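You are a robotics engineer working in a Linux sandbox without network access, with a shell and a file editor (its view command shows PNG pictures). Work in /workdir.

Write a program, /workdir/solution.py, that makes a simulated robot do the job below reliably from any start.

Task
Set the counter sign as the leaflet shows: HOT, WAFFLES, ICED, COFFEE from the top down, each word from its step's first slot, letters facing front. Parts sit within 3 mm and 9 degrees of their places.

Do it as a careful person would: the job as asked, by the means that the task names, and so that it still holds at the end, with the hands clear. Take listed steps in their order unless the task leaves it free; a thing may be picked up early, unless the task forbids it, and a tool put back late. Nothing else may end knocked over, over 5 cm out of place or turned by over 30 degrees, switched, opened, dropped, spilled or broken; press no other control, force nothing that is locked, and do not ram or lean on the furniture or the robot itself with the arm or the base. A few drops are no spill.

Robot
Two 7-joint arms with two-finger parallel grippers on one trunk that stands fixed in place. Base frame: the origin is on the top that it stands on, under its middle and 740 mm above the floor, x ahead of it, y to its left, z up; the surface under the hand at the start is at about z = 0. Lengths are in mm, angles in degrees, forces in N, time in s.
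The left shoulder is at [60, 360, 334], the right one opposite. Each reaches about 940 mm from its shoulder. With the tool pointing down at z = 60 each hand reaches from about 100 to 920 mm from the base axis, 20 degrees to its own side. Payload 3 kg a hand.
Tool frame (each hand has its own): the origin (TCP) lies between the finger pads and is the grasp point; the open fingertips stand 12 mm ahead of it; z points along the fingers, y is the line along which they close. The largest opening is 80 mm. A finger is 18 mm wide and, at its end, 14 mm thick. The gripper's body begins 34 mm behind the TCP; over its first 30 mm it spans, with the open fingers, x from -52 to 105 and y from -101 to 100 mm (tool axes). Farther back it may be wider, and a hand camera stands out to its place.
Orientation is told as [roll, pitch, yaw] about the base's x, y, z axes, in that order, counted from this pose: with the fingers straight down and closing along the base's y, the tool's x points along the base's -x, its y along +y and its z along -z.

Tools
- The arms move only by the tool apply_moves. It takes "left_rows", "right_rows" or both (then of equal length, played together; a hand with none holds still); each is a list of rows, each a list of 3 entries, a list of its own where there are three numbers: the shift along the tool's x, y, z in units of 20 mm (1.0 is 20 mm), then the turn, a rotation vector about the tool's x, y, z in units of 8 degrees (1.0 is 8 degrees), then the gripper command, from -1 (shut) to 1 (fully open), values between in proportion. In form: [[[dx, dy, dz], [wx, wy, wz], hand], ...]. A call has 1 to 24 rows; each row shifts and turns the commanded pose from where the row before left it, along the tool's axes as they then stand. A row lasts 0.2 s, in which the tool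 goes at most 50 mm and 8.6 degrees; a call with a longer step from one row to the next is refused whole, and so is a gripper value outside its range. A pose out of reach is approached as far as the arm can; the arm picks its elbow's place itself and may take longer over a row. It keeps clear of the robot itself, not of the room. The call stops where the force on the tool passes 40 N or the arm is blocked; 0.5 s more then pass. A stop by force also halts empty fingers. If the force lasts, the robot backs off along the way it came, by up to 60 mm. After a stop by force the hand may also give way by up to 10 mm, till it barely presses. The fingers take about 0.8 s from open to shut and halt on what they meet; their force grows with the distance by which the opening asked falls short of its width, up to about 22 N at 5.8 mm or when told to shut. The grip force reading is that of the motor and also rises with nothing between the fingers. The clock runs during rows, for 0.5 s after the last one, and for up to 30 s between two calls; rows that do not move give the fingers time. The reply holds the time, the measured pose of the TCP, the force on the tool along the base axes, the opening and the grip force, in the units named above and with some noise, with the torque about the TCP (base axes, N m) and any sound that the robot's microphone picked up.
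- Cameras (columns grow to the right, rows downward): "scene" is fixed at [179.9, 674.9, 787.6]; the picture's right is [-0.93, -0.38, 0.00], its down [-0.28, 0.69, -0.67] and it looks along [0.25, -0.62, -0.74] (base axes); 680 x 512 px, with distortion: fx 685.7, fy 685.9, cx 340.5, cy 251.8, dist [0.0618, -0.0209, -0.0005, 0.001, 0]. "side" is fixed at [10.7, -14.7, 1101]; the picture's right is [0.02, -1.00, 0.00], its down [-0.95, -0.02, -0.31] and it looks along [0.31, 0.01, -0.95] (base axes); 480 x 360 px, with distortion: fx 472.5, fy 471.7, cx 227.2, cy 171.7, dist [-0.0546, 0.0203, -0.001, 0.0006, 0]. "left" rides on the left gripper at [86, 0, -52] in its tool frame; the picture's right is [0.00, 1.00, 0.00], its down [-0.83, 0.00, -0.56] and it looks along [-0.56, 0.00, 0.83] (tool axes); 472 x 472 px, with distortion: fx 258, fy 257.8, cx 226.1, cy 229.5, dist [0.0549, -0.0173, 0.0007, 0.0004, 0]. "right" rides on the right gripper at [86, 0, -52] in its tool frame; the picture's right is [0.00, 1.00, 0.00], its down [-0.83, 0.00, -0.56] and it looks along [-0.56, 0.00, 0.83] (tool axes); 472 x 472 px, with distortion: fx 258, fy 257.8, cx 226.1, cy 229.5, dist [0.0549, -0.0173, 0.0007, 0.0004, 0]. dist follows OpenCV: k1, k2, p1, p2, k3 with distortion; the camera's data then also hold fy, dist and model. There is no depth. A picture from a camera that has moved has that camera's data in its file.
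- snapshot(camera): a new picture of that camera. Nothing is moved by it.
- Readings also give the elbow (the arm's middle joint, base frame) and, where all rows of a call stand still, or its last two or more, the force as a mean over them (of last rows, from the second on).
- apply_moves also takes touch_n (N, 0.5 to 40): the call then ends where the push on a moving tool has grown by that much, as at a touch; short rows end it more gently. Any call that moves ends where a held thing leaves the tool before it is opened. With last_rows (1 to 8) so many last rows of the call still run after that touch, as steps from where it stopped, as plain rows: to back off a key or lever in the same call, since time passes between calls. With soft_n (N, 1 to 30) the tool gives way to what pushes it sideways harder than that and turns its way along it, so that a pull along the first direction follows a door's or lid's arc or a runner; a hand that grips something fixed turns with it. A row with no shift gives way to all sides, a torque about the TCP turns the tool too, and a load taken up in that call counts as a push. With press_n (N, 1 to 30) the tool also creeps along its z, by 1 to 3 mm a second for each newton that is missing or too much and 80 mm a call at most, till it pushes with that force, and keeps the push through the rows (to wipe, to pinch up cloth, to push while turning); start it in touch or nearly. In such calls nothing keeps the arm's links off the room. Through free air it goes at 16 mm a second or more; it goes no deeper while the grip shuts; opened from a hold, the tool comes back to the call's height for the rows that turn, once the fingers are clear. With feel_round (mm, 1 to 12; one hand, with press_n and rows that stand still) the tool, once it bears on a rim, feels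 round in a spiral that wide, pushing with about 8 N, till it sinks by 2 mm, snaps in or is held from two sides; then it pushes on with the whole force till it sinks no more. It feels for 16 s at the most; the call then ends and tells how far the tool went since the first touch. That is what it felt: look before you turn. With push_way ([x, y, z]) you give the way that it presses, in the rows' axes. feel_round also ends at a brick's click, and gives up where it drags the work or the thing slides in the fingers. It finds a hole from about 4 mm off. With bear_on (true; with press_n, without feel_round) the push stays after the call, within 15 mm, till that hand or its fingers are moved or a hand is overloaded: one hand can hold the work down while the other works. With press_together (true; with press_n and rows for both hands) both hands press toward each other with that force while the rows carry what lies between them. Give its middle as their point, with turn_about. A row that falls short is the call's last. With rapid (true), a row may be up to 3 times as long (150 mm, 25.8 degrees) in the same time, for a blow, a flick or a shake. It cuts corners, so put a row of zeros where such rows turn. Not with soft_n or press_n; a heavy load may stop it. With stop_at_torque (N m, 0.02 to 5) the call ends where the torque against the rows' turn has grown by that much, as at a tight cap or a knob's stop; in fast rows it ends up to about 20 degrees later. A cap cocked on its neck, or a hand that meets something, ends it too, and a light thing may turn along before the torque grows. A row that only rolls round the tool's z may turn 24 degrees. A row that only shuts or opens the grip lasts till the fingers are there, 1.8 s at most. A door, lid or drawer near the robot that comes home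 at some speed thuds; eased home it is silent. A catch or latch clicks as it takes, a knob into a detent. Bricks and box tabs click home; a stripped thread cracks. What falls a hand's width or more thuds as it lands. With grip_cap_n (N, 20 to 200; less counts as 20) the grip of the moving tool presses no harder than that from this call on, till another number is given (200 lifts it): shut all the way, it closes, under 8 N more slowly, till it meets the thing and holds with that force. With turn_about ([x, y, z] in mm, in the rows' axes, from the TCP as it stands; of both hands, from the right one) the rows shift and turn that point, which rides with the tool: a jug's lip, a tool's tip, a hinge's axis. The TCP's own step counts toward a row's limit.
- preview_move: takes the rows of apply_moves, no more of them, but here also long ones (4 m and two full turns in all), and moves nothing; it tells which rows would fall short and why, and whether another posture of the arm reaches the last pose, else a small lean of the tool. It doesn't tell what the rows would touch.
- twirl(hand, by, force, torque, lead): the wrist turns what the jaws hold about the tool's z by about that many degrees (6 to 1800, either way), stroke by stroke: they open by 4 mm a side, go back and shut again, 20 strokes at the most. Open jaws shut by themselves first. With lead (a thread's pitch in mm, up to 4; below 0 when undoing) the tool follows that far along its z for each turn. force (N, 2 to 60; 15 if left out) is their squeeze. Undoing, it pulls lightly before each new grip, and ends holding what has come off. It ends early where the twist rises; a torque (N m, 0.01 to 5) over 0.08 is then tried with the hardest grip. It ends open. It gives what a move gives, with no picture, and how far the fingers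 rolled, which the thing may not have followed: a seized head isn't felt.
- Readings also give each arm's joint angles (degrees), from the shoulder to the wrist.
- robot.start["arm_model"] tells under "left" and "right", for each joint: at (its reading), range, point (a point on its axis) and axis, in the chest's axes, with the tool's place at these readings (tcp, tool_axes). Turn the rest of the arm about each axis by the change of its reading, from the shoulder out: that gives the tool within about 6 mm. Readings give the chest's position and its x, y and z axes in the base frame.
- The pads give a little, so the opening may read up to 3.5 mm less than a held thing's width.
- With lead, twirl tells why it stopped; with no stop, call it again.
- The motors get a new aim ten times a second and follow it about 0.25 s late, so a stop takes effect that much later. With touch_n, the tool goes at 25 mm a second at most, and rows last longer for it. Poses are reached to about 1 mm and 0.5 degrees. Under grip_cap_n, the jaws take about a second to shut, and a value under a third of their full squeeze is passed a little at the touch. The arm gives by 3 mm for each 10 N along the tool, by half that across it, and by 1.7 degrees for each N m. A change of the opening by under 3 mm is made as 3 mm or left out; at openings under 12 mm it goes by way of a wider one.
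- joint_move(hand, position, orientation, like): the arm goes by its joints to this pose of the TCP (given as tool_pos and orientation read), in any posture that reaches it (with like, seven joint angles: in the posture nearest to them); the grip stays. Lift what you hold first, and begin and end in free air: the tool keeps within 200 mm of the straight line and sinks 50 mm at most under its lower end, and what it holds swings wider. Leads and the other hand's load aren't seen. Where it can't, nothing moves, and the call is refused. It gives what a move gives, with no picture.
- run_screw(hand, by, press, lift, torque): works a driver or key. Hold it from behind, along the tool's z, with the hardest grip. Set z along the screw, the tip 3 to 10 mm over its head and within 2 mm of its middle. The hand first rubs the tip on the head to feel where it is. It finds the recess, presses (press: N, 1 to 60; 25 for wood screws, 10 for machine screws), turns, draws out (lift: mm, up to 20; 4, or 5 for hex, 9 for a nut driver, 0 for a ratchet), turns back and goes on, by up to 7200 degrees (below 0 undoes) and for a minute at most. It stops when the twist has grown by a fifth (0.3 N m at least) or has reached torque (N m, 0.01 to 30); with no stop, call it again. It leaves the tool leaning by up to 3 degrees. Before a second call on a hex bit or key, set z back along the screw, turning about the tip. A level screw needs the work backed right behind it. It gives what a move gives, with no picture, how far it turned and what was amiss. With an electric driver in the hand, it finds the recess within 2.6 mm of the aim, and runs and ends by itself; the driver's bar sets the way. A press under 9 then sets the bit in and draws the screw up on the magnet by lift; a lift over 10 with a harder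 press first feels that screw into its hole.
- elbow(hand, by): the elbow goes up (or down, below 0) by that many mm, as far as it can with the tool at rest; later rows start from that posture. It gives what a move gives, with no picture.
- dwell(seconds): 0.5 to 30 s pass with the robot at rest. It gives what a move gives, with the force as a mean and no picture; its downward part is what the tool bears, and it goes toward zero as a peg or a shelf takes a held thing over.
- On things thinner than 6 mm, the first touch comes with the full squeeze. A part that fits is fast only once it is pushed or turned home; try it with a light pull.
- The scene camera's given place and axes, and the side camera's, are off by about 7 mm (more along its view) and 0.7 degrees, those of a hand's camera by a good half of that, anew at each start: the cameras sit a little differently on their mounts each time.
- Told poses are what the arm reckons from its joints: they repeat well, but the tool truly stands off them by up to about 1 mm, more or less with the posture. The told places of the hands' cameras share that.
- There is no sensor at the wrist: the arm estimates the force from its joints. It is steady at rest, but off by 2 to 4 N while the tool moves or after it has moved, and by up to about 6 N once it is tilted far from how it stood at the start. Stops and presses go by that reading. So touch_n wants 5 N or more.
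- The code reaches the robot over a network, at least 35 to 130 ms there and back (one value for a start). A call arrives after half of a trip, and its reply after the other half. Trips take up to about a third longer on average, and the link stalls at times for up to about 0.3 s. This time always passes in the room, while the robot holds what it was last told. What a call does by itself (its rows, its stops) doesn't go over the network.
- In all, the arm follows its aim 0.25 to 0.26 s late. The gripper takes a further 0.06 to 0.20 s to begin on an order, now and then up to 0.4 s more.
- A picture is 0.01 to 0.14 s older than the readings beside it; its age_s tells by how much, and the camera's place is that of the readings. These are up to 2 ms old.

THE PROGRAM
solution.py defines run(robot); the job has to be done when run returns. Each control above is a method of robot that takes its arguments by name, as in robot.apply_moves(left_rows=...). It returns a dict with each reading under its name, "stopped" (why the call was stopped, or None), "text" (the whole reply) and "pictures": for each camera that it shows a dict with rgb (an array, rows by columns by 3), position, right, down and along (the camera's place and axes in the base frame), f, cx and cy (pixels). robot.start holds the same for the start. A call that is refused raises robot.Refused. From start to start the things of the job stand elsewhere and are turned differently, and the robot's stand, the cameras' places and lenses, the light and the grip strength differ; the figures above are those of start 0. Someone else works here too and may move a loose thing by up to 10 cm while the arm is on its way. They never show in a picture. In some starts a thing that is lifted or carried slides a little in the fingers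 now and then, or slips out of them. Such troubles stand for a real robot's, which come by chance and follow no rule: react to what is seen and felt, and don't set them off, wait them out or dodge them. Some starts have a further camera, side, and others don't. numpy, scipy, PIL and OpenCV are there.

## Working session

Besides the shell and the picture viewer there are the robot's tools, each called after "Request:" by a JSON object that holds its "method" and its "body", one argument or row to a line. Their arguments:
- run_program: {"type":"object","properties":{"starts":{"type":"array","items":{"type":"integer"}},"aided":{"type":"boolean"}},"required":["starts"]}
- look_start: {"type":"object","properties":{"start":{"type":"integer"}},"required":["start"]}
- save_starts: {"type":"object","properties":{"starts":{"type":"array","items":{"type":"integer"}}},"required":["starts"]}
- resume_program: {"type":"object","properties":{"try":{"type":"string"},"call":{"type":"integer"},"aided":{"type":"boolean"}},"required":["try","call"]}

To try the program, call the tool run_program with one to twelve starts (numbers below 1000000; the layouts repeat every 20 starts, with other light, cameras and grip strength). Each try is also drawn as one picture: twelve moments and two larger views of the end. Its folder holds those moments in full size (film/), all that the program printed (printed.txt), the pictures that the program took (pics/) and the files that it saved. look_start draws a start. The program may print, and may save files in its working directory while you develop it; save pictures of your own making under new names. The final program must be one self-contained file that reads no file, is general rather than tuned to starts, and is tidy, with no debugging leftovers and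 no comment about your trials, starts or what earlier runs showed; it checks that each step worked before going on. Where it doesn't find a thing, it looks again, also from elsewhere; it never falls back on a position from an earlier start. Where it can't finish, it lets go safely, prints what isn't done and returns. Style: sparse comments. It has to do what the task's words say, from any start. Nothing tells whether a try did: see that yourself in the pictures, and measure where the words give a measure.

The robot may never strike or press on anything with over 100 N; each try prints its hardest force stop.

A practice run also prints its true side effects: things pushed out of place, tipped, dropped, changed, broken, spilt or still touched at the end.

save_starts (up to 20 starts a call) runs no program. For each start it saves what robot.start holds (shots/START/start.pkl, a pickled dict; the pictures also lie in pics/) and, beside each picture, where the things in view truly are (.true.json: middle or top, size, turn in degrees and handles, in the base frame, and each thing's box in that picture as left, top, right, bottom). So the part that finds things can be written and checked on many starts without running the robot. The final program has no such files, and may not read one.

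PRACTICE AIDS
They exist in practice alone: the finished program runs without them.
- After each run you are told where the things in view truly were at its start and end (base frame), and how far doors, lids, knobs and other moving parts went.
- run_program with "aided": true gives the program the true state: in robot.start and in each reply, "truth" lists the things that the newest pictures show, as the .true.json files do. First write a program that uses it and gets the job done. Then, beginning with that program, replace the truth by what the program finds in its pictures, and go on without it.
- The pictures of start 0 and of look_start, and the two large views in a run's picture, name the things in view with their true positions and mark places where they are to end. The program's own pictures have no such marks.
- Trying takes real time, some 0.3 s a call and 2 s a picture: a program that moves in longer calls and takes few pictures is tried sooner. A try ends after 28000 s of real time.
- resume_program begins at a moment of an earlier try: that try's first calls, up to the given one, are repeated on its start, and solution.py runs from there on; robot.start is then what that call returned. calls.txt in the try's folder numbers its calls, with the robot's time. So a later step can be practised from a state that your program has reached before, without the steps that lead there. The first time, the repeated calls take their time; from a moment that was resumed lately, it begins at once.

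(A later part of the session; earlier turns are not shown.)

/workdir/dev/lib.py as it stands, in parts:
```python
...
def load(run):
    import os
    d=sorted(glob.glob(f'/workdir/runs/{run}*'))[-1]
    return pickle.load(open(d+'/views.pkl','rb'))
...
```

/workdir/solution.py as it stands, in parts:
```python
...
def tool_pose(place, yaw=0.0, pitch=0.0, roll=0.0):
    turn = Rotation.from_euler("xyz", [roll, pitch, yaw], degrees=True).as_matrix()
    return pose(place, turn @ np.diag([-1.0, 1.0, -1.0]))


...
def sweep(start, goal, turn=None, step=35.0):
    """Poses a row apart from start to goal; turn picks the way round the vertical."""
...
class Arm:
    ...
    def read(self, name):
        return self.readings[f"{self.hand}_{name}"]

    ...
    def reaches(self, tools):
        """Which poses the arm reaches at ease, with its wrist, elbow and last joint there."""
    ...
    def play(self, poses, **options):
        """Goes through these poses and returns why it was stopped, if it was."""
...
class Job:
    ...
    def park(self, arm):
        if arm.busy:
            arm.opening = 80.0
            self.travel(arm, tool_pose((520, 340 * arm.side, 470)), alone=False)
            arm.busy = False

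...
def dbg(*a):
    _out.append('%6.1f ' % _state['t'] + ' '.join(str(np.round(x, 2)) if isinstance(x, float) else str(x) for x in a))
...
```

Request:
{"method": "run_program", "body": {
  "starts": [41,42,43,45],
  "aided": true
}}

```text
start 41: the program ran to its end; ended at 325 s after 314 calls; force stops 0; side effects: none; picture: runs/012_start41/film.png
truly, at the start (base frame, mm): sign stand middle [368.0, 62.0, 64.0], turned -90.0 degrees; letter c tile middle [266.0, 290.0, 26.0], turned -84.0 degrees; letter o tile middle [252.0, -237.0, 26.0], turned -88.0 degrees; letter f tile middle [350.0, 450.0, 26.0], turned -84.0 degrees; letter f tile middle [253.0, 410.0, 26.0], turned -84.0 degrees; letter e tile middle [458.0, 371.0, 26.0], turned -84.0 degrees; letter e tile middle [355.0, -324.0, 26.0], turned -88.0 degrees; letter i tile middle [254.0, -297.0, 26.0], turned -88.0 degrees; letter c tile middle [349.0, -144.0, 26.0], turned -88.0 degrees; letter e tile middle [452.0, -231.0, 26.0], turned -88.0 degrees; letter d tile middle [464.0, 311.0, 26.0], turned -84.0 degrees; letter w tile middle [314.0, 331.0, 26.0], turned 85.0 degrees; letter a tile middle [250.0, -177.0, 26.0], turned -88.0 degrees; letter f tile middle [450.0, -171.0, 26.0], turned -88.0 degrees; letter f tile middle [454.0, -291.0, 26.0], turned -88.0 degrees; letter l tile middle [368.0, 271.0, 26.0], turned -84.0 degrees
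truly, at the end (base frame, mm): sign stand middle [368.0, 62.0, 64.0], turned -90.0 degrees; letter c tile middle [266.0, 290.0, 26.0], turned -84.0 degrees; letter o tile middle [252.0, -237.0, 26.0], turned -88.0 degrees; letter f tile middle [350.0, 450.0, 26.0], turned -84.0 degrees; letter f tile middle [253.0, 410.0, 26.0], turned -84.0 degrees; letter e tile middle [458.0, 371.0, 26.0], turned -84.0 degrees; letter e tile middle [355.0, -324.0, 26.0], turned -88.0 degrees; letter i tile middle [254.0, -297.0, 26.0], turned -88.0 degrees; letter c tile middle [300.0, 156.0, 38.0], turned -90.0 degrees; letter e tile middle [452.0, -231.0, 26.0], turned -88.0 degrees; letter d tile middle [464.0, 311.0, 26.0], turned -84.0 degrees; letter w tile middle [314.0, 331.0, 26.0], turned 85.0 degrees; letter a tile middle [250.0, -177.0, 26.0], turned -88.0 degrees; letter f tile middle [299.0, 63.0, 38.0], turned -90.0 degrees; letter f tile middle [299.0, 94.0, 38.0], turned -90.0 degrees; letter l tile middle [368.0, 271.0, 26.0], turned -84.0 degrees
EXC <run_path>.Trouble: the right arm was stopped: stopped in row 3 (right hand): the arm was blocked; the commanded pose is now the measured one
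 325.3 END seated 4 calls 314 real 189 cpu 26 troubles 12 feel 0

start 42: the program ran to its end; ended at 153 s after 113 calls; force stops 0; side effects: sign c7 is still touched; picture: runs/012_start42/film.png
truly, at the start (base frame, mm): sign stand middle [358.0, -37.0, 64.0], turned -93.0 degrees; letter c tile middle [267.0, 200.0, 26.0], turned -91.0 degrees; letter o tile middle [268.0, -313.0, 26.0], turned -90.0 degrees; letter f tile middle [370.0, 348.0, 26.0], turned -91.0 degrees; letter f tile middle [269.0, 320.0, 26.0], turned -91.0 degrees; letter e tile middle [468.0, 257.0, 26.0], turned -91.0 degrees; letter e tile middle [368.0, -403.0, 26.0], turned -90.0 degrees; letter i tile middle [268.0, -373.0, 26.0], turned -90.0 degrees; letter c tile middle [368.0, -223.0, 26.0], turned -90.0 degrees; letter e tile middle [441.0, -289.0, 26.0], turned 89.0 degrees; letter d tile middle [467.0, 197.0, 26.0], turned -91.0 degrees; letter w tile middle [314.0, 213.0, 26.0], turned 168.0 degrees; letter a tile middle [268.0, -253.0, 26.0], turned -90.0 degrees; letter f tile middle [437.0, -331.0, 26.0], turned 103.0 degrees; letter f tile middle [468.0, -373.0, 26.0], turned -90.0 degrees; letter l tile middle [367.0, 168.0, 26.0], turned -91.0 degrees
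truly, at the end (base frame, mm): sign stand middle [358.0, -37.0, 64.0], turned -93.0 degrees; letter c tile middle [267.0, 200.0, 26.0], turned -91.0 degrees; letter o tile middle [268.0, -313.0, 26.0], turned -90.0 degrees; letter f tile middle [370.0, 348.0, 26.0], turned -91.0 degrees; letter f tile middle [269.0, 320.0, 26.0], turned -91.0 degrees; letter e tile middle [468.0, 257.0, 26.0], turned -91.0 degrees; letter e tile middle [368.0, -403.0, 26.0], turned -90.0 degrees; letter i tile middle [268.0, -373.0, 26.0], turned -90.0 degrees; letter c tile middle [367.0, -222.0, 145.0], turned -89.0 degrees; letter e tile middle [441.0, -289.0, 26.0], turned 89.0 degrees; letter d tile middle [467.0, 197.0, 26.0], turned -91.0 degrees; letter w tile middle [314.0, 213.0, 26.0], turned 168.0 degrees; letter a tile middle [268.0, -253.0, 26.0], turned -90.0 degrees; letter f tile middle [437.0, -331.0, 26.0], turned 103.0 degrees; letter f tile middle [468.0, -373.0, 26.0], turned -90.0 degrees; letter l tile middle [367.0, 168.0, 26.0], turned -91.0 degrees
EXC <run_path>.Trouble: the right arm has no way to [ 326. -220.  111.]
 153.3 END seated 0 calls 113 real 94 cpu 22 troubles 1 feel 0

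start 43: the program ran to its end; ended at 136 s after 92 calls; force stops 0; side effects: sign c7 is still touched; picture: runs/012_start43/film.png
truly, at the start (base frame, mm): sign stand middle [366.0, -43.0, 64.0], turned -89.0 degrees; letter c tile middle [277.0, 193.0, 26.0], turned -91.0 degrees; letter o tile middle [247.0, -317.0, 26.0], turned -92.0 degrees; letter f tile middle [379.0, 341.0, 26.0], turned -91.0 degrees; letter f tile middle [279.0, 313.0, 26.0], turned -91.0 degrees; letter e tile middle [478.0, 250.0, 26.0], turned -91.0 degrees; letter e tile middle [344.0, -410.0, 26.0], turned -92.0 degrees; letter i tile middle [245.0, -377.0, 26.0], turned -92.0 degrees; letter c tile middle [350.0, -231.0, 26.0], turned -92.0 degrees; letter e tile middle [447.0, -324.0, 26.0], turned -92.0 degrees; letter d tile middle [477.0, 190.0, 26.0], turned -91.0 degrees; letter w tile middle [414.0, 280.0, 26.0], turned -132.0 degrees; letter a tile middle [249.0, -257.0, 26.0], turned -92.0 degrees; letter f tile middle [449.0, -264.0, 26.0], turned -92.0 degrees; letter f tile middle [445.0, -384.0, 26.0], turned -92.0 degrees; letter l tile middle [377.0, 161.0, 26.0], turned -91.0 degrees
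truly, at the end (base frame, mm): sign stand middle [422.0, -31.0, 64.0], turned -87.0 degrees; letter c tile middle [277.0, 193.0, 26.0], turned -91.0 degrees; letter o tile middle [247.0, -317.0, 26.0], turned -92.0 degrees; letter f tile middle [379.0, 341.0, 26.0], turned -91.0 degrees; letter f tile middle [279.0, 313.0, 26.0], turned -91.0 degrees; letter e tile middle [478.0, 250.0, 26.0], turned -91.0 degrees; letter e tile middle [344.0, -410.0, 26.0], turned -92.0 degrees; letter i tile middle [245.0, -377.0, 26.0], turned -92.0 degrees; letter c tile middle [294.0, 48.0, 138.0], turned -88.0 degrees; letter e tile middle [447.0, -324.0, 26.0], turned -92.0 degrees; letter d tile middle [477.0, 190.0, 26.0], turned -91.0 degrees; letter w tile middle [414.0, 280.0, 26.0], turned -132.0 degrees; letter a tile middle [249.0, -257.0, 26.0], turned -92.0 degrees; letter f tile middle [449.0, -264.0, 26.0], turned -92.0 degrees; letter f tile middle [445.0, -384.0, 26.0], turned -92.0 degrees; letter l tile middle [377.0, 161.0, 26.0], turned -91.0 degrees
EXC <run_path>.Trouble: the right arm has no way to [ 309. -230.  111.]
 135.6 END seated 0 calls 92 real 82 cpu 18 troubles 1 feel 0

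start 45: the program ran to its end; ended at 648 s after 532 calls; force stops 0; side effects: none; picture: runs/012_start45/film.png
truly, at the start (base frame, mm): sign stand middle [321.0, -86.0, 64.0], turned -92.0 degrees; letter c tile middle [286.0, 127.0, 26.0], turned -88.0 degrees; letter o tile middle [268.0, -363.0, 26.0], turned -90.0 degrees; letter f tile middle [381.0, 280.0, 26.0], turned -88.0 degrees; letter f tile middle [282.0, 246.0, 26.0], turned -88.0 degrees; letter e tile middle [484.0, 193.0, 26.0], turned -88.0 degrees; letter e tile middle [368.0, -453.0, 26.0], turned -90.0 degrees; letter i tile middle [268.0, -423.0, 26.0], turned -90.0 degrees; letter c tile middle [368.0, -273.0, 26.0], turned -90.0 degrees; letter e tile middle [468.0, -363.0, 26.0], turned -90.0 degrees; letter d tile middle [486.0, 133.0, 26.0], turned -88.0 degrees; letter w tile middle [337.0, 129.0, 26.0], turned 86.0 degrees; letter a tile middle [268.0, -303.0, 26.0], turned -90.0 degrees; letter f tile middle [429.0, -372.0, 26.0], turned -99.0 degrees; letter f tile middle [468.0, -423.0, 26.0], turned -90.0 degrees; letter l tile middle [387.0, 100.0, 26.0], turned -88.0 degrees
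truly, at the end (base frame, mm): sign stand middle [323.0, -86.0, 64.0], turned -92.0 degrees; letter c tile middle [302.0, -24.0, 72.0], turned -92.0 degrees; letter o tile middle [256.0, -21.0, 38.0], turned -93.0 degrees; letter f tile middle [256.0, -52.0, 38.0], turned -92.0 degrees; letter f tile middle [346.0, -88.0, 106.0], turned -92.0 degrees; letter e tile middle [252.0, -146.0, 38.0], turned -93.0 degrees; letter e tile middle [252.0, -114.0, 38.0], turned -92.0 degrees; letter i tile middle [303.0, 8.0, 72.0], turned -92.0 degrees; letter c tile middle [258.0, 10.0, 38.0], turned -92.0 degrees; letter e tile middle [343.0, -150.0, 106.0], turned -92.0 degrees; letter d tile middle [300.0, -86.0, 72.0], turned -93.0 degrees; letter w tile middle [350.0, 5.0, 106.0], turned -93.0 degrees; letter a tile middle [348.0, -26.0, 106.0], turned -92.0 degrees; letter f tile middle [254.0, -83.0, 38.0], turned -92.0 degrees; letter f tile middle [347.0, -56.0, 106.0], turned -93.0 degrees; letter l tile middle [344.0, -118.0, 106.0], turned -93.0 degrees
 647.6 END seated 20 calls 532 real 344 cpu 32 troubles 4 feel 0
```

```bash
cd /workdir && cat > lg <<'E'
#!/bin/bash
# lg run_start [pattern]
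grep -E "${2:-TROUBLE|STOP|LOST|SEARCH|SOUND|PREVIEW|FEEL|EXC|END|missing}" runs/$1*/out.txt | cut -c1-${3:-200}
E
chmod +x lg; for s in 41 42 43 45; do echo == $s; ./lg 012_start$s | head -24; done
```

```text
== 41
  49.8 missing 0
  62.3   STOP stopped in row 4 (right hand): the arm was blocked (forearm on something outside); the commanded pose is now the measured one
  64.0   STOP stopped in row 2 (right hand): the arm was blocked (forearm on something outside); the commanded pose is now the measured one
  66.1   STOP stopped in row 2 (right hand): the arm was blocked (forearm on something outside); the commanded pose is now the measured one
  69.4   STOP stopped in row 2 (right hand): the arm was blocked (forearm on something outside); the commanded pose is now the measured one
 107.7   STOP stopped in row 11 (right hand): the arm was blocked (forearm on something outside); the commanded pose is now the measured one
 107.7 TROUBLE the right arm was stopped: stopped in row 11 (right hand): the arm was blocked (forearm on something outside); the commanded pose is now the measured one
 109.4   STOP stopped in row 2 (right hand): the arm was blocked (forearm on something outside); the commanded pose is now the measured one
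 134.2   STOP stopped in row 3 (right hand): the arm was blocked; the commanded pose is now the measured one
 134.2 TROUBLE the right arm was stopped: stopped in row 3 (right hand): the arm was blocked; the commanded pose is now the measured one
 139.5   STOP stopped in row 3 (right hand): the arm was blocked (forearm on something outside); the commanded pose is now the measured one
 139.5 TROUBLE the right arm was stopped: stopped in row 3 (right hand): the arm was blocked (forearm on something outside); the commanded pose is now the measured one
 145.6   STOP stopped in row 3 (right hand): the arm was blocked (forearm on something outside); the commanded pose is now the measured one
 145.6 TROUBLE the right arm was stopped: stopped in row 3 (right hand): the arm was blocked (forearm on something outside); the commanded pose is now the measured one
 197.8   STOP stopped in row 5 (right hand): the arm was blocked (forearm on something outside); the commanded pose is now the measured one
 197.8 TROUBLE the right arm was stopped: stopped in row 5 (right hand): the arm was blocked (forearm on something outside); the commanded pose is now the measured one
 200.7   STOP stopped in row 3 (right hand): the arm was blocked (forearm on something outside); the commanded pose is now the measured one
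 204.9   STOP stopped in row 4 (right hand): the force on the tool changed by as much as was asked; the commanded pose now lies on the row's line, as far along as the tool got
 214.5   STOP stopped in row 5 (right hand): the arm was blocked (forearm on something outside); the commanded pose is now the measured one
 214.5 TROUBLE the right arm was stopped: stopped in row 5 (right hand): the arm was blocked (forearm on something outside); the commanded pose is now the measured one
 216.1   STOP stopped in row 2 (right hand): the arm was blocked (forearm on something outside); the commanded pose is now the measured one
 220.1   STOP stopped in row 4 (right hand): the force on the tool changed by as much as was asked; the commanded pose now lies on the row's line, as far along as the tool got
 230.4   STOP stopped in row 5 (right hand): the arm was blocked (forearm on something outside); the commanded pose is now the measured one
 230.4 TROUBLE the right arm was stopped: stopped in row 5 (right hand): the arm was blocked (forearm on something outside); the commanded pose is now the measured one
== 42
  51.5 missing 0
  65.9   PREVIEW left hand would fall short: row 22, 23, 24 (row 22: the arm would meet the other arm; short by 10.0 mm and 0.0 degrees; no clear posture reaches the last pose from here; it does with 
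  65.9   PREVIEW left hand would fall short: row 24 (row 24: the arm would meet the other arm; short by 34.0 mm and 0.0 degrees; no clear posture reaches the last pose from here; it does with the tool
  65.9   PREVIEW left hand would fall short: row 22, 23 (row 22: the arm would meet the other arm; short by 4.0 mm and 0.0 degrees; no clear posture reaches the last pose from here; it does with the t
  65.9   PREVIEW left hand would fall short: row 22, 23 (row 22: the arm would meet the other arm; short by 6.0 mm and 0.0 degrees; no clear posture reaches the last pose from here; it does with the t
  65.9   PREVIEW left hand would fall short: row 23 (row 23: the arm would meet the other arm; short by 29.0 mm and 1.0 degrees; no clear posture reaches the last pose from here; it does with the tool
  65.9   PREVIEW left hand would fall short: row 23 (row 23: the arm would meet the other arm; short by 16.0 mm and 1.0 degrees; no clear posture reaches the last pose from here; it does with the tool
  83.9   PREVIEW left hand would fall short: row 16 (row 16: the arm would meet the robot's body; short by 16.0 mm and 1.0 degrees; another posture of the arm reaches the last pose)
 110.4   PREVIEW right hand would fall short: row 22 (row 22: the arm would meet the other arm; short by 16.0 mm and 0.0 degrees; no clear posture reaches the last pose from here; it does with the too
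 125.7   STOP stopped in row 17 (right hand): the arm was blocked (forearm on something outside); the commanded pose is now the measured one
 127.2   STOP stopped in row 4 (right hand): the arm was blocked (forearm on something outside); the commanded pose is now the measured one
 128.2   STOP stopped in row 2 (right hand): the arm was blocked (forearm on something outside); the commanded pose is now the measured one
 129.2   STOP stopped in row 2 (right hand): the arm was blocked (forearm on something outside); the commanded pose is now the measured one
 130.1   STOP stopped in row 2 (right hand): the arm was blocked (forearm on something outside); the commanded pose is now the measured one
 131.9   STOP stopped in row 2 (right hand): the arm was blocked (forearm on something outside); the commanded pose is now the measured one
 133.8   STOP stopped in row 3 (right hand): the arm was blocked (forearm on something outside); the commanded pose is now the measured one
 134.9   STOP stopped in row 2 (right hand): the arm was blocked; the commanded pose is now the measured one
 135.9   STOP stopped in row 2 (right hand): the arm was blocked (forearm on something outside); the commanded pose is now the measured one
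 137.4   STOP stopped in row 2 (right hand): the arm was blocked (forearm on something outside); the commanded pose is now the measured one
 139.2   STOP stopped in row 3 (right hand): the arm was blocked (forearm on something outside); the commanded pose is now the measured one
 150.6   STOP stopped in row 6 (right hand): the arm was blocked (forearm on something outside); the commanded pose is now the measured one
 150.6 TROUBLE the right arm was stopped: stopped in row 6 (right hand): the arm was blocked (forearm on something outside); the commanded pose is now the measured one
 153.3   STOP stopped in row 3 (right hand): the arm was blocked (forearm on something outside); the commanded pose is now the measured one
 153.3 EXC Traceback (most recent call last):
== 43
  52.6 missing 0
 133.2 TROUBLE the stand is not where it was
 135.6 EXC Traceback (most recent call last):
 135.6 END seated 0 calls 92 real 82 cpu 18
== 45
  54.6 missing 0
 255.3 TROUBLE the left arm has no way to [ 268. -423.  120.]
 257.1 TROUBLE the left arm has no way to [ 268. -423.  120.]
 258.8 TROUBLE the left arm has no way to [ 268. -423.  120.]
 260.6 TROUBLE the left arm has no way to [ 268. -423.  120.]
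 385.0   STOP stopped in row 4 (left hand): the force on the tool changed by as much as was asked; the commanded pose now lies on the row's line, as far along as the tool got
 647.6 END seated 20 calls 532 real 344 cpu 32
```

View /workdir/runs/012_start45/film.png

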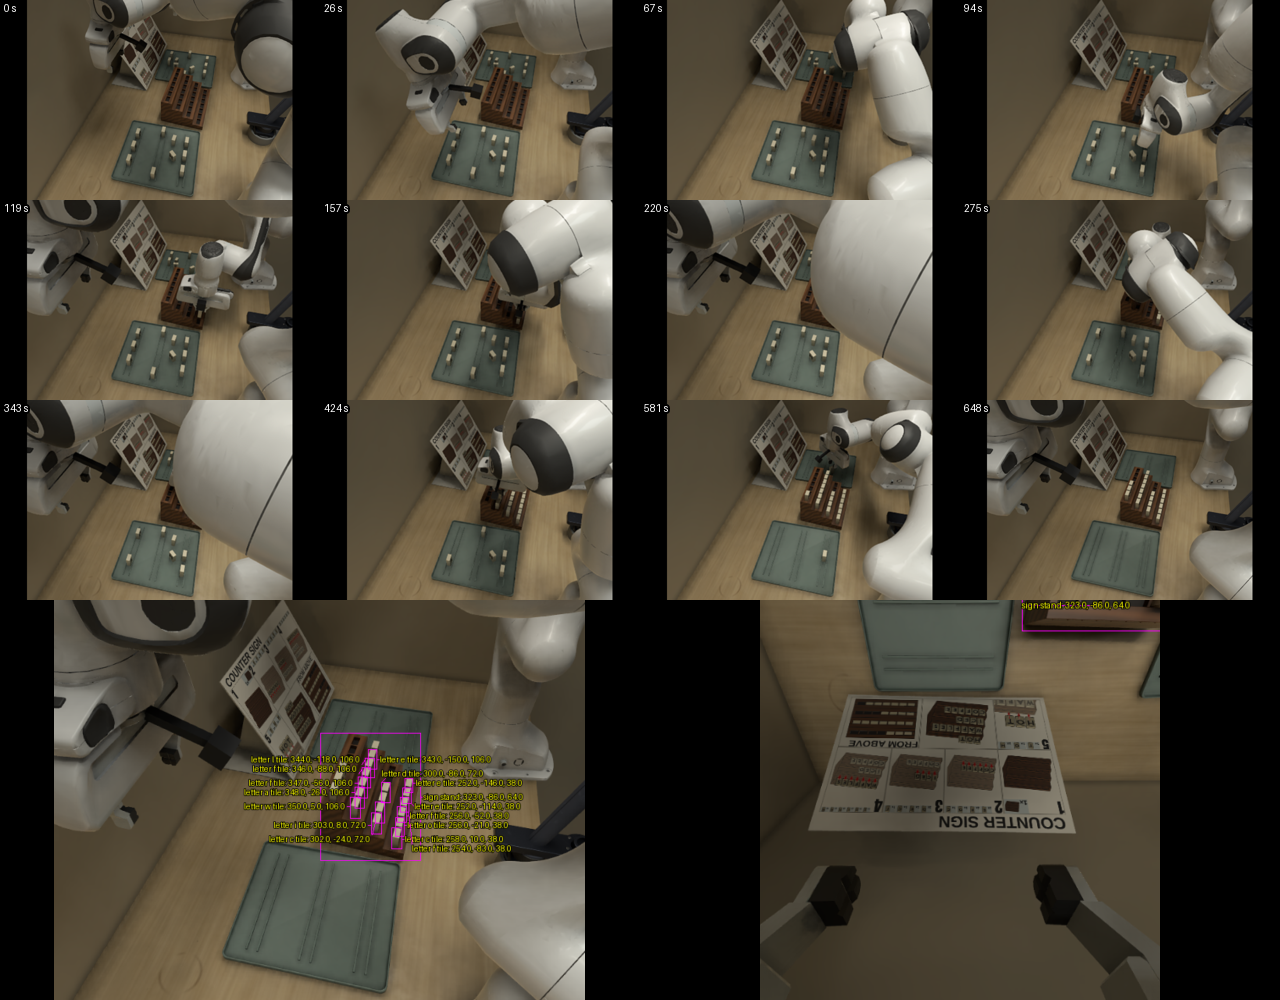

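```bash
cd /workdir && for s in 41 42; do echo == $s; grep -v "named\|  tile\|PREV\|view" runs/012_start$s/out.txt | cut -c1-130 | head -26; done; sed -n '50,62p' runs/012_start41/calls.txt | cut -c1-200
```

```text
== 41
  17.5 calib left 1.0 0.99 [367.4   62.41   0.4 ] -89.89 [ 0.29 -0.88  0.31 -0.52 -0.08  0.11]
  41.8 calib right 1.0 1.0 [367.69  62.29  -0.03] -89.97 [-0.18 -0.48  0.2  -0.3   0.09  0.  ]
  49.8 tray [357.71 360.19] 6.0 points 2 None
  49.8 tray [ 351.51 -232.94] 1.5 points 154 (array([-0.87, -0.02,  0.49]), array([ 529.95, -292.59,    0.  ]))
  49.8 missing 0
  58.1 read [ 449.48 -170.76   26.  ] [ 366.2 -270.8  108.6] -3.32
  62.3   STOP stopped in row 4 (right hand): the arm was blocked (forearm on something outside); the commanded pose is now the mea
  64.0   STOP stopped in row 2 (right hand): the arm was blocked (forearm on something outside); the commanded pose is now the mea
  66.1   STOP stopped in row 2 (right hand): the arm was blocked (forearm on something outside); the commanded pose is now the mea
  69.4   STOP stopped in row 2 (right hand): the arm was blocked (forearm on something outside); the commanded pose is now the mea
  72.2 read [ 249.66 -176.91   26.  ] [ 215.8 -198.4   97. ] 26.72
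  76.8 read [ 348.7  -143.69   26.  ] [ 299.7 -107.1  102.7] 31.89
  82.7 read [313.04 330.92  26.  ] [290.9 328.5 135.4] -4.69
  82.7 FILL C [ 348.7  -143.69   26.  ] -88 right 14.0 seat
  87.0   refit [ 0.48  0.09 -0.03  0.    0.   -0.52] 12 1.00
  88.5   refit [ 0.02 -0.29 -0.04  0.    0.    0.39] 14 0.93
  89.8   ELBOW [ 174.44 -273.98  627.57] [218.9, -340.9, 619.0]
  91.0   ELBOW [ 174.34 -274.06  627.63] [218.9, -340.9, 619.0]
  91.0   gap 13.6 [-0.31 -0.18 -0.77]
  91.0   in hand [ 0.26  0.58  0.21  0.67 -0.35 -0.33] 9 1.00 foot [0.19 0.82]
  93.0   ELBOW [  91.84 -335.84  658.18] [41.0, -272.0, 648.1]
  95.3   ELBOW [ 138.08 -190.78  602.32] [26.0, -142.1, 575.0]
  96.3   ELBOW [ 143.28 -180.16  593.72] [29.9, -131.9, 565.9]
  96.3   in hand [ 0.49  0.4   0.11  0.43 -0.09  0.52] 11 1.00 foot [0.42 0.56]
  96.3   stand [ 0.16 -0.37  0.16 -0.13] 25 1.00 [0.11 0.09 0.15]
  97.6   ELBOW [ 150.24 -165.64  580.61] [31.1, -116.9, 550.0]
== 42
  19.2 calib left 0.88 1.0 [357.83 -37.99   0.3 ] -93.66 [-0.81  1.12 -0.61  0.65  0.26 -0.31]
  43.4 calib right 1.0 1.0 [358.11 -37.16  -0.04] -93.58 [-0.11 -0.31  0.09 -0.18  0.05 -0.01]
  51.5 tray [370.13 256.46] -1.5 points 0 None
  51.5 tray [ 368. -314.] 0.0 points 142 (array([-0.86,  0.01,  0.51]), array([ 520.7 , -292.19,    0.  ]))
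  51.5 missing 0
  60.7   ELBOW [ 117.36 -358.73  655.62] [19.9, -177.0, 601.9]
  60.7 read [ 368.65 -223.7    26.  ] [ 377.7 -275.7  112.2] -4.82
  65.9   ELBOW [  39.47 -360.87  660.05] [61.9, -205.9, 622.0]
  72.0   ELBOW [ 110.92 -360.92  656.71] [104.0, -259.0, 642.1]
  72.0 read [ 368.26 -403.53   26.  ] [ 363.6 -363.9   95.1] 29.85
  77.1   ELBOW [  39.5  -360.87  660.06] [64.0, -202.1, 620.0]
  83.9   ELBOW [148.42  93.37 500.85] [248.2, 130.1, 468.8]
  83.9 read [ 268.46 -313.29   26.  ] [ 271.  -312.9   99.1] -0.05
  88.4   ELBOW [144.18 106.52 522.18] [258.1, 145.1, 480.1]
  92.4 read [468.67 255.52  26.  ] [368.4 210.9 114.3] 24.79
 101.4   ELBOW [ 88.74 349.45 659.33] [31.1, 201.9, 618.1]
 102.8   ELBOW [ 68.11 356.94 660.66] [3.1, 208.1, 616.9]
 102.8 read [313.93 212.11  26.  ] [304.7 260.1 114. ] 178.6
 109.1   ELBOW [ 10.56 363.1  656.99] [84.0, 103.0, 535.1]
 110.4   ELBOW [ 40.02 360.82 660.16] [124.2, 116.1, 541.9]
 117.5 read [270.37 319.98  26.  ] [287.9 263.8  94.4] 18.58
 120.7   ELBOW [ 129.39 -152.5   576.58] [249.7, -190.9, 539.1]
 125.7   STOP stopped in row 17 (right hand): the arm was blocked (forearm on something outside); the commanded pose is now the me
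 125.7   ELBOW [ 105.26 -336.37  656.69] [208.0, -538.0, 565.0]
 127.2   STOP stopped in row 4 (right hand): the arm was blocked (forearm on something outside); the commanded pose is now the mea
 127.2   ELBOW [  76.91 -351.09  660.14] [190.9, -548.9, 565.9]
50 62.3 s preview_move
51 64.0 s apply_moves
52 64.1 s preview_move
53 66.1 s apply_moves
54 69.4 s apply_moves
55 69.5 s preview_move
56 72.2 s apply_moves
57 72.3 s snapshot
58 75.4 s apply_moves
59 75.5 s preview_move
60 76.8 s apply_moves
61 76.9 s snapshot
62 77.9 s preview_move
```

View /workdir/runs/012_start41/film.png

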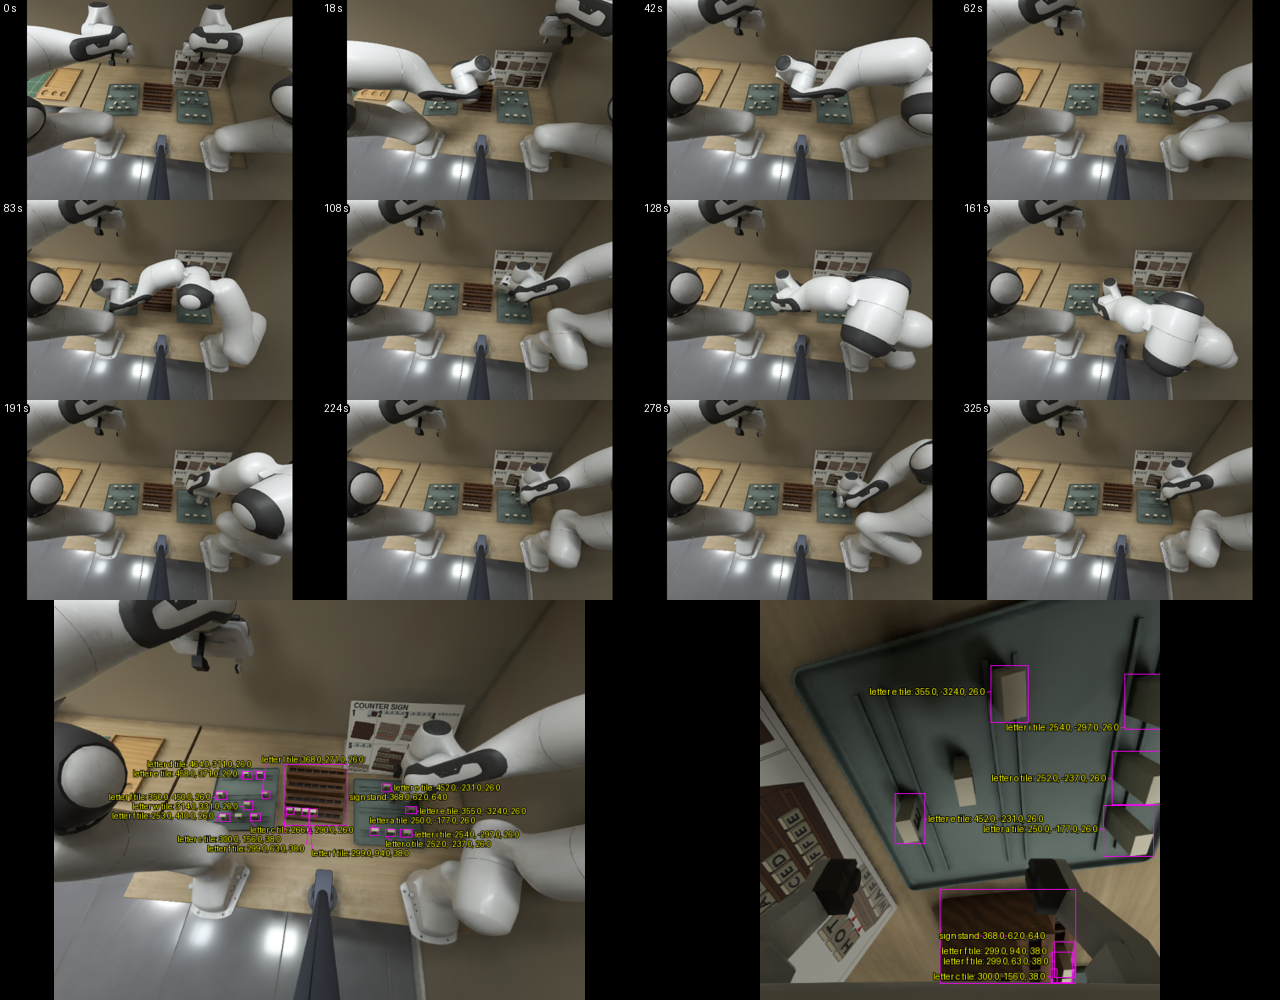

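```bash
cd /workdir && cat > exp/e3.py <<'E'

def job_run(self):
    L, R = self.arms
    rob = L.robot
    log = []
    def rec(tag, arm, poses=None):
        log.append((tag, arm.hand, poses, np.array(arm.read('joint angles')), np.array(arm.read('elbow')), arm.tool, arm.readings['time']))
    for arm in self.arms: self.park(arm)
    arm = L
    rec('start', arm)
    goals = [tool_pose((400, 300, 250), 0), tool_pose((400, 300, 250), -90), tool_pose((300, 0, 250), -90), tool_pose((270, 400, 200), -90),
             tool_pose((450, 200, 200), 0, 25), tool_pose((350, -150, 250), -60), tool_pose((300, 330, 150), 20), tool_pose((300, 330, 150), -140), tool_pose((400, 100, 250), 0, -40), tool_pose((400, 300, 250), 0)]
    for n in (2, 24):
        for g in goals:
            p = sweep(arm.aim, g)
            for i in range(0, len(p), n):
                a = arm.aim
                arm.play(p[i:i + n]); rec('move', arm, [a, *p[i:i + n]])
            dbg('goal', g[:3, 3], arm.read('elbow'), arm.reaches(g[None])[2][0], arm.read('joint angles'))
            if n == 24:
                t = arm.readings['time']
                r = rob.elbow(hand=arm.hand, by=80); arm.readings.update(r); rec('elbow', arm)
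                dbg('   up', arm.read('elbow'), r['time'] - t, r['stopped'], (arm.tool - g)[:3, 3], r['text'].split('\n')[-1][:150])
        for i in range(2): arm.play([arm.aim] * 10); rec('still', arm); dbg('still', arm.read('elbow'))
    for swing, g in zip((25, -25, 10), goals[2:5]):
        like = np.array(arm.read('joint angles')); like[0] += swing; like[2] -= swing
        t = arm.readings['time']
        ang = Rotation.from_matrix(g[:3, :3] @ np.diag([-1.0, 1.0, -1.0])).as_euler('xyz', degrees=True)
        r = rob.joint_move(hand=arm.hand, position=g[:3, 3].tolist(), orientation=ang.tolist(), like=like.tolist()); arm.readings.update(r); rec('joint', arm, like)
        dbg('joint', like, arm.read('joint angles'), r['time'] - t, (arm.tool - g)[:3, 3], r['text'].split('\n')[-1][:200])
    pickle.dump((log, {k: v for k, v in rob.start.items() if k != 'pictures'}), open('log.pkl', 'wb'))
Job.run = job_run
E
cat src/*.py exp/e3.py > solution.py
```

```text
(no output)
```

Request:
{"method": "run_program", "body": {
  "starts": [45],
  "aided": true
}}

```text
start 45: the program ran to its end; ended at 27 s after 26 calls; force stops 0; side effects: none; picture: runs/013_start45/film.png
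truly, at the start (base frame, mm): sign stand middle [321.0, -86.0, 64.0], turned -92.0 degrees; letter c tile middle [286.0, 127.0, 26.0], turned -88.0 degrees; letter o tile middle [268.0, -363.0, 26.0], turned -90.0 degrees; letter f tile middle [381.0, 280.0, 26.0], turned -88.0 degrees; letter f tile middle [282.0, 246.0, 26.0], turned -88.0 degrees; letter e tile middle [484.0, 193.0, 26.0], turned -88.0 degrees; letter e tile middle [368.0, -453.0, 26.0], turned -90.0 degrees; letter i tile middle [268.0, -423.0, 26.0], turned -90.0 degrees; letter c tile middle [368.0, -273.0, 26.0], turned -90.0 degrees; letter e tile middle [468.0, -363.0, 26.0], turned -90.0 degrees; letter d tile middle [486.0, 133.0, 26.0], turned -88.0 degrees; letter w tile middle [337.0, 129.0, 26.0], turned 86.0 degrees; letter a tile middle [268.0, -303.0, 26.0], turned -90.0 degrees; letter f tile middle [429.0, -372.0, 26.0], turned -99.0 degrees; letter f tile middle [468.0, -423.0, 26.0], turned -90.0 degrees; letter l tile middle [387.0, 100.0, 26.0], turned -88.0 degrees
truly, at the end (base frame, mm): sign stand middle [321.0, -86.0, 64.0], turned -92.0 degrees; letter c tile middle [286.0, 127.0, 26.0], turned -88.0 degrees; letter o tile middle [268.0, -363.0, 26.0], turned -90.0 degrees; letter f tile middle [381.0, 280.0, 26.0], turned -88.0 degrees; letter f tile middle [282.0, 246.0, 26.0], turned -88.0 degrees; letter e tile middle [484.0, 193.0, 26.0], turned -88.0 degrees; letter e tile middle [368.0, -453.0, 26.0], turned -90.0 degrees; letter i tile middle [268.0, -423.0, 26.0], turned -90.0 degrees; letter c tile middle [368.0, -273.0, 26.0], turned -90.0 degrees; letter e tile middle [468.0, -363.0, 26.0], turned -90.0 degrees; letter d tile middle [486.0, 133.0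, 26.0], turned -88.0 degrees; letter w tile middle [337.0, 129.0, 26.0], turned 86.0 degrees; letter a tile middle [268.0, -303.0, 26.0], turned -90.0 degrees; letter f tile middle [429.0, -372.0, 26.0], turned -99.0 degrees; letter f tile middle [468.0, -423.0, 26.0], turned -90.0 degrees; letter l tile middle [387.0, 100.0, 26.0], turned -88.0 degrees
EXC <run_path>.Trouble: a move was refused: row 1 steps farther than a row can; nothing moved
  27.1 END seated 0 calls 25 real 10 cpu 0 troubles 0 feel 0
```

```bash
cd /workdir && grep -v "ELBOW" runs/013*/out.txt | cut -c1-230; python3 -c "
import pickle,numpy as np
np.set_printoptions(precision=3,suppress=True)
l,s=pickle.load(open('runs/013_start45/log.pkl','rb'))
for k,v in s['arm_model']['right'].items(): print(k,np.array(v).tolist())"
```

```text
   8.8 goal [400. 300. 250.] [-23.2, 379.9, 649.1] [-23.99 374.7  649.32] [11.9, -29.8, -2.0, 161.2, -1.4, 48.5, 11.1]
  16.1 goal [400. 300. 250.] [-12.0, 433.1, 644.1] [-23.99 374.7  649.32] [29.3, -31.4, -20.5, 160.8, -13.8, 49.8, -69.6]
  21.4 goal [300.   0. 250.] [58.1, 347.9, 660.0] [ 64.77 352.74 660.54] [49.8, -13.2, 6.5, 146.3, 2.0, 46.9, -35.1]
  27.1 EXC Traceback (most recent call last):
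  File "solution.py", line 1517, in run
    _state['job'].run()
    ~~~~~~~~~~~~~~~~~^^
  File "solution.py", line 1543, in job_run
    arm.play(p[i:i + n]); rec('move', arm, [a, *p[i:i + n]])
    ~~~~~~~~^^^^^^^^^^^^
  File "solution.py", line 805, in play
    raise Trouble(f"a move was refused: {refusal}") from None
<run_path>.Trouble: a move was refused: row 1 steps farther than a row can; nothing moved

  27.1 END seated 0 calls 25 real 10 cpu 0Traceback (most recent call last):
  File "<string>", line 4, in <module>
    l,s=pickle.load(open('runs/013_start45/log.pkl','rb'))
                    ~~~~^^^^^^^^^^^^^^^^^^^^^^^^^^^^^^^^^
FileNotFoundError: [Errno 2] No such file or directory: 'runs/013_start45/log.pkl'
```

```bash
cd /workdir && sed -i 's/(270, 400, 200)/(390, 420, 150)/; s/(300, 330, 150), 20/(380, 300, 150), 20/; s/(300, 330, 150), -140/(380, 300, 150), -140/; s/(400, 100, 250), 0, -40/(520, 100, 250), 0, -30/' exp/e3.py && cat src/*.py exp/e3.py > solution.py
```

```text
(no output)
```

Request:
{"method": "run_program", "body": {
  "starts": [45],
  "aided": true
}}

```text
start 45: the program ran to its end; ended at 143 s after 102 calls; force stops 0; side effects: none; picture: runs/014_start45/film.png
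truly, at the start (base frame, mm): sign stand middle [321.0, -86.0, 64.0], turned -92.0 degrees; letter c tile middle [286.0, 127.0, 26.0], turned -88.0 degrees; letter o tile middle [268.0, -363.0, 26.0], turned -90.0 degrees; letter f tile middle [381.0, 280.0, 26.0], turned -88.0 degrees; letter f tile middle [282.0, 246.0, 26.0], turned -88.0 degrees; letter e tile middle [484.0, 193.0, 26.0], turned -88.0 degrees; letter e tile middle [368.0, -453.0, 26.0], turned -90.0 degrees; letter i tile middle [268.0, -423.0, 26.0], turned -90.0 degrees; letter c tile middle [368.0, -273.0, 26.0], turned -90.0 degrees; letter e tile middle [468.0, -363.0, 26.0], turned -90.0 degrees; letter d tile middle [486.0, 133.0, 26.0], turned -88.0 degrees; letter w tile middle [337.0, 129.0, 26.0], turned 86.0 degrees; letter a tile middle [268.0, -303.0, 26.0], turned -90.0 degrees; letter f tile middle [429.0, -372.0, 26.0], turned -99.0 degrees; letter f tile middle [468.0, -423.0, 26.0], turned -90.0 degrees; letter l tile middle [387.0, 100.0, 26.0], turned -88.0 degrees
truly, at the end (base frame, mm): sign stand middle [321.0, -86.0, 64.0], turned -92.0 degrees; letter c tile middle [286.0, 127.0, 26.0], turned -88.0 degrees; letter o tile middle [268.0, -363.0, 26.0], turned -90.0 degrees; letter f tile middle [381.0, 280.0, 26.0], turned -88.0 degrees; letter f tile middle [282.0, 246.0, 26.0], turned -88.0 degrees; letter e tile middle [484.0, 193.0, 26.0], turned -88.0 degrees; letter e tile middle [368.0, -453.0, 26.0], turned -90.0 degrees; letter i tile middle [268.0, -423.0, 26.0], turned -90.0 degrees; letter c tile middle [368.0, -273.0, 26.0], turned -90.0 degrees; letter e tile middle [468.0, -363.0, 26.0], turned -90.0 degrees; letter d tile middle [486.0, 133.0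, 26.0], turned -88.0 degrees; letter w tile middle [337.0, 129.0, 26.0], turned 86.0 degrees; letter a tile middle [268.0, -303.0, 26.0], turned -90.0 degrees; letter f tile middle [429.0, -372.0, 26.0], turned -99.0 degrees; letter f tile middle [468.0, -423.0, 26.0], turned -90.0 degrees; letter l tile middle [387.0, 100.0, 26.0], turned -88.0 degrees
 135.0 END seated 0 calls 102 real 44 cpu 1 troubles 0 feel 0
```

```bash
cd /workdir && grep -v "ELBOW" runs/014*/out.txt | cut -c1-230; python3 -c "
import pickle,numpy as np
np.set_printoptions(precision=3,suppress=True)
l,s=pickle.load(open('runs/014_start45/log.pkl','rb'))
for h in ('left','right'):
  for k,v in s['arm_model'][h].items(): print(k,np.array(v).round(2).tolist())"
```

```text
   8.6 goal [400. 300. 250.] [-23.0, 379.9, 649.1] [-23.99 374.7  649.32] [11.9, -29.8, -2.0, 161.2, -1.3, 48.4, 11.1]
  15.8 goal [400. 300. 250.] [-12.0, 432.9, 644.2] [-23.99 374.7  649.32] [29.2, -31.4, -20.5, 160.9, -13.8, 49.8, -69.4]
  21.1 goal [300.   0. 250.] [58.1, 348.0, 660.0] [ 64.77 352.74 660.54] [49.8, -13.1, 6.6, 146.3, 1.9, 47.0, -35.1]
  28.3 goal [390. 420. 150.] [46.9, 413.2, 655.9] [ 58.19 359.57 660.65] [18.4, -17.3, -33.9, 167.1, -19.8, 28.9, -86.8]
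  36.9 goal [450. 200. 200.] [151.9, 327.0, 646.2] [153.64 327.5  645.26] [24.1, 2.8, -5.0, 133.6, 8.7, 67.3, 14.1]
  43.4 goal [ 350. -150.  250.] [147.1, 243.0, 626.1] [131.42 234.33 626.97] [44.1, 12.2, 17.0, 116.0, -4.7, 52.6, 3.5]
  50.9 goal [380. 300. 150.] [50.1, 372.0, 660.0] [ 48.23 362.1  660.43] [15.5, -16.9, -6.0, 169.4, -3.3, 27.4, 33.0]
  62.5 goal [380. 300. 150.] [60.0, 426.0, 653.8] [ 48.23 362.1  660.43] [41.0, -19.6, -36.9, 168.7, -24.3, 29.1, -112.7]
  75.7 goal [520. 100. 250.] [114.0, 326.0, 653.9] [116.4  329.65 654.32] [16.3, -3.5, 11.9, 143.4, -45.9, 18.3, 69.5]
  79.8 goal [400. 300. 250.] [-16.0, 412.9, 647.0] [-23.99 374.7  649.32] [22.8, -30.5, -13.7, 160.9, -8.9, 49.4, 16.6]
  82.5 still [-16.0, 412.9, 647.0]
  85.2 still [-16.0, 412.9, 647.0]
  86.0 goal [400. 300. 250.] [-17.2, 413.0, 647.0] [-23.99 374.7  649.32] [22.6, -30.6, -13.5, 161.2, -9.2, 48.9, 16.8]
  86.0    up [-17.2, 413.0, 647.0] 1.0 None [0.  0.3 0.3] chest axes: [[1.0, 0.0, 0.0], [0.0, 1.0, 0.0], [0.0, 0.0, 1.0]]
  90.2 goal [400. 300. 250.] [-4.0, 467.0, 635.8] [-23.99 374.7  649.32] [39.2, -33.8, -31.0, 160.4, -21.6, 51.6, -63.7]
  90.2    up [-8.0, 449.0, 641.1] 1.1 None [-0.2  0.  -0.5] chest axes: [[1.0, 0.0, 0.0], [0.0, 1.0, 0.0], [0.0, 0.0, 1.0]]
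  94.0 goal [300.   0. 250.] [65.0, 350.9, 660.2] [ 64.77 352.74 660.54] [55.5, -12.9, 0.9, 146.3, 0.1, 46.7, -33.5]
  94.0    up [64.3, 351.9, 659.8] 0.9 None [ 0.3 -0.  -0.6] chest axes: [[1.0, 0.0, 0.0], [0.0, 1.0, 0.0], [0.0, 0.0, 1.0]]
  98.9 goal [390. 420. 150.] [46.9, 421.0, 654.9] [ 58.19 359.57 660.65] [22.6, -17.8, -38.7, 166.8, -23.2, 29.2, -84.1]
  98.9    up [53.1, 390.1, 659.0] 1.4 None [ 0.6 -0.4 -0.3] chest axes: [[1.0, 0.0, 0.0], [0.0, 1.0, 0.0], [0.0, 0.0, 1.0]]
 104.9 goal [450. 200. 200.] [154.0, 329.0, 645.0] [153.64 327.5  645.26] [12.0, 3.1, 7.2, 133.4, 8.2, 67.5, 14.4]
 104.9    up [154.0, 329.0, 645.0] 1.0 None [-0.4 -0.6 -0.3] chest axes: [[1.0, 0.0, 0.0], [0.0, 1.0, 0.0], [0.0, 0.0, 1.0]]
 109.1 goal [ 350. -150.  250.] [157.8, 248.0, 625.2] [131.42 234.33 626.97] [33.9, 13.3, 27.7, 115.6, -7.7, 53.1, 5.8]
 109.1    up [157.8, 248.0, 625.2] 0.9 None [ 0.5 -0.7  0.6] chest axes: [[1.0, 0.0, 0.0], [0.0, 1.0, 0.0], [0.0, 0.0, 1.0]]
 113.5 goal [380. 300. 150.] [46.1, 351.2, 659.9] [ 48.23 362.1  660.43] [4.9, -16.8, 6.9, 169.4, 4.4, 27.3, 27.6]
 113.5    up [46.1, 351.2, 659.9] 1.0 None [ 0.  -0.1 -0.1] chest axes: [[1.0, 0.0, 0.0], [0.0, 1.0, 0.0], [0.0, 0.0, 1.0]]
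 119.5 goal [380. 300. 150.] [54.9, 400.0, 657.9] [ 48.23 362.1  660.43] [29.6, -17.8, -22.9, 169.2, -15.0, 27.9, -119.1]
 119.5    up [55.0, 399.0, 658.0] 1.0 None [-0.5 -0.1 -0.9] chest axes: [[1.0, 0.0, 0.0], [0.0, 1.0, 0.0], [0.0, 0.0, 1.0]]
 125.8 goal [520. 100. 250.] [112.0, 321.9, 653.9] [116.4  329.65 654.32] [2.7, -3.7, 25.4, 143.6, -44.0, 17.6, 68.4]
 125.8    up [112.0, 321.9, 653.9] 0.9 None [ 0.1  0.4 -0.7] chest axes: [[1.0, 0.0, 0.0], [0.0, 1.0, 0.0], [0.0, 0.0, 1.0]]
 128.8 goal [400. 300. 250.] [-23.9, 381.0, 649.0] [-23.99 374.7  649.32] [12.1, -30.0, -2.4, 161.5, -1.1, 48.0, 10.7]
 128.8    up [-23.1, 381.1, 649.1] 0.9 None [ 0.4  0.  -0.6] chest axes: [[1.0, 0.0, 0.0], [0.0, 1.0, 0.0], [0.0, 0.0, 1.0]]
 132.4 still [-23.1, 381.1, 649.1]
 135.0 still [-23.1, 381.1, 649.1]
 135.0 joint [ 37.  -29.8 -27.2 161.4  -1.3  48.2  11. ] [68.9, -13.3, -12.5, 146.3, -3.9, 46.8, -30.7] 2.5 [-0.3 -1.1  0.6] chest axes: [[1.0, -0.0001, 0.0], [0.0001, 1.0, 0.0], [0.0, 0.0, 1.0]]
 135.0 joint [ 43.9 -13.3  12.5 146.3  -3.9  46.8 -30.7] [24.6, -18.6, -41.1, 166.8, -24.9, 29.8, -83.0] 2.1 [-0.3 -0.3  0.2] chest axes: [[1.0, 0.0002, 0.0], [-0.0002, 1.0, 0.0], [0.0, 0.0, 1.0]]
 135.0 joint [ 34.6 -18.6 -51.1 166.8 -24.9  29.8 -83. ] [93.9, 11.8, -75.7, 132.9, 19.3, 69.9, 5.2] 2.9 [ 0.2 -0.9  0.2] chest axes: [[1.0, -0.0001, 0.0], [0.0001, 1.0, 0.0], [0.0, 0.0, 1.0]]
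 135.0 END seated 0 calls 102 real 44 cpu 1
at [22.52, 2.68, 7.2, 111.99, -0.35, 65.29, 29.95]
range [[-164.0, 164.0], [-99.0, 99.0], [-164.0, 164.0], [6.0, 174.0], [-164.0, 164.0], [-33.0, 179.0], [-209.0, 119.0]]
point [[60.0, 360.0, 0.0], [60.0, 360.0, 0.0], [73.7, 354.3, 315.7], [145.2, 313.5, 311.9], [478.0, 123.0, 226.7], [478.0, 123.0, 226.7], [554.4, 79.1, 119.7]]
axis [[0.0, 0.0, -1.0], [0.38, 0.92, 0.0], [-0.04, 0.02, -1.0], [0.5, 0.87, -0.01], [-0.79, 0.45, 0.42], [0.5, 0.87, -0.0], [-0.0, 0.0, 1.0]]Traceback (most recent call last):
  File "<string>", line 6, in <module>
    for k,v in s['arm_model'][h].items(): print(k,np.array(v).round(2).tolist())
                                                  ~~~~~~~~~~~~~~~~~^^^
numpy._core._exceptions._UFuncOutputCastingError: Cannot cast ufunc 'multiply' output from dtype('float64') to dtype('bool') with casting rule 'same_kind'
```

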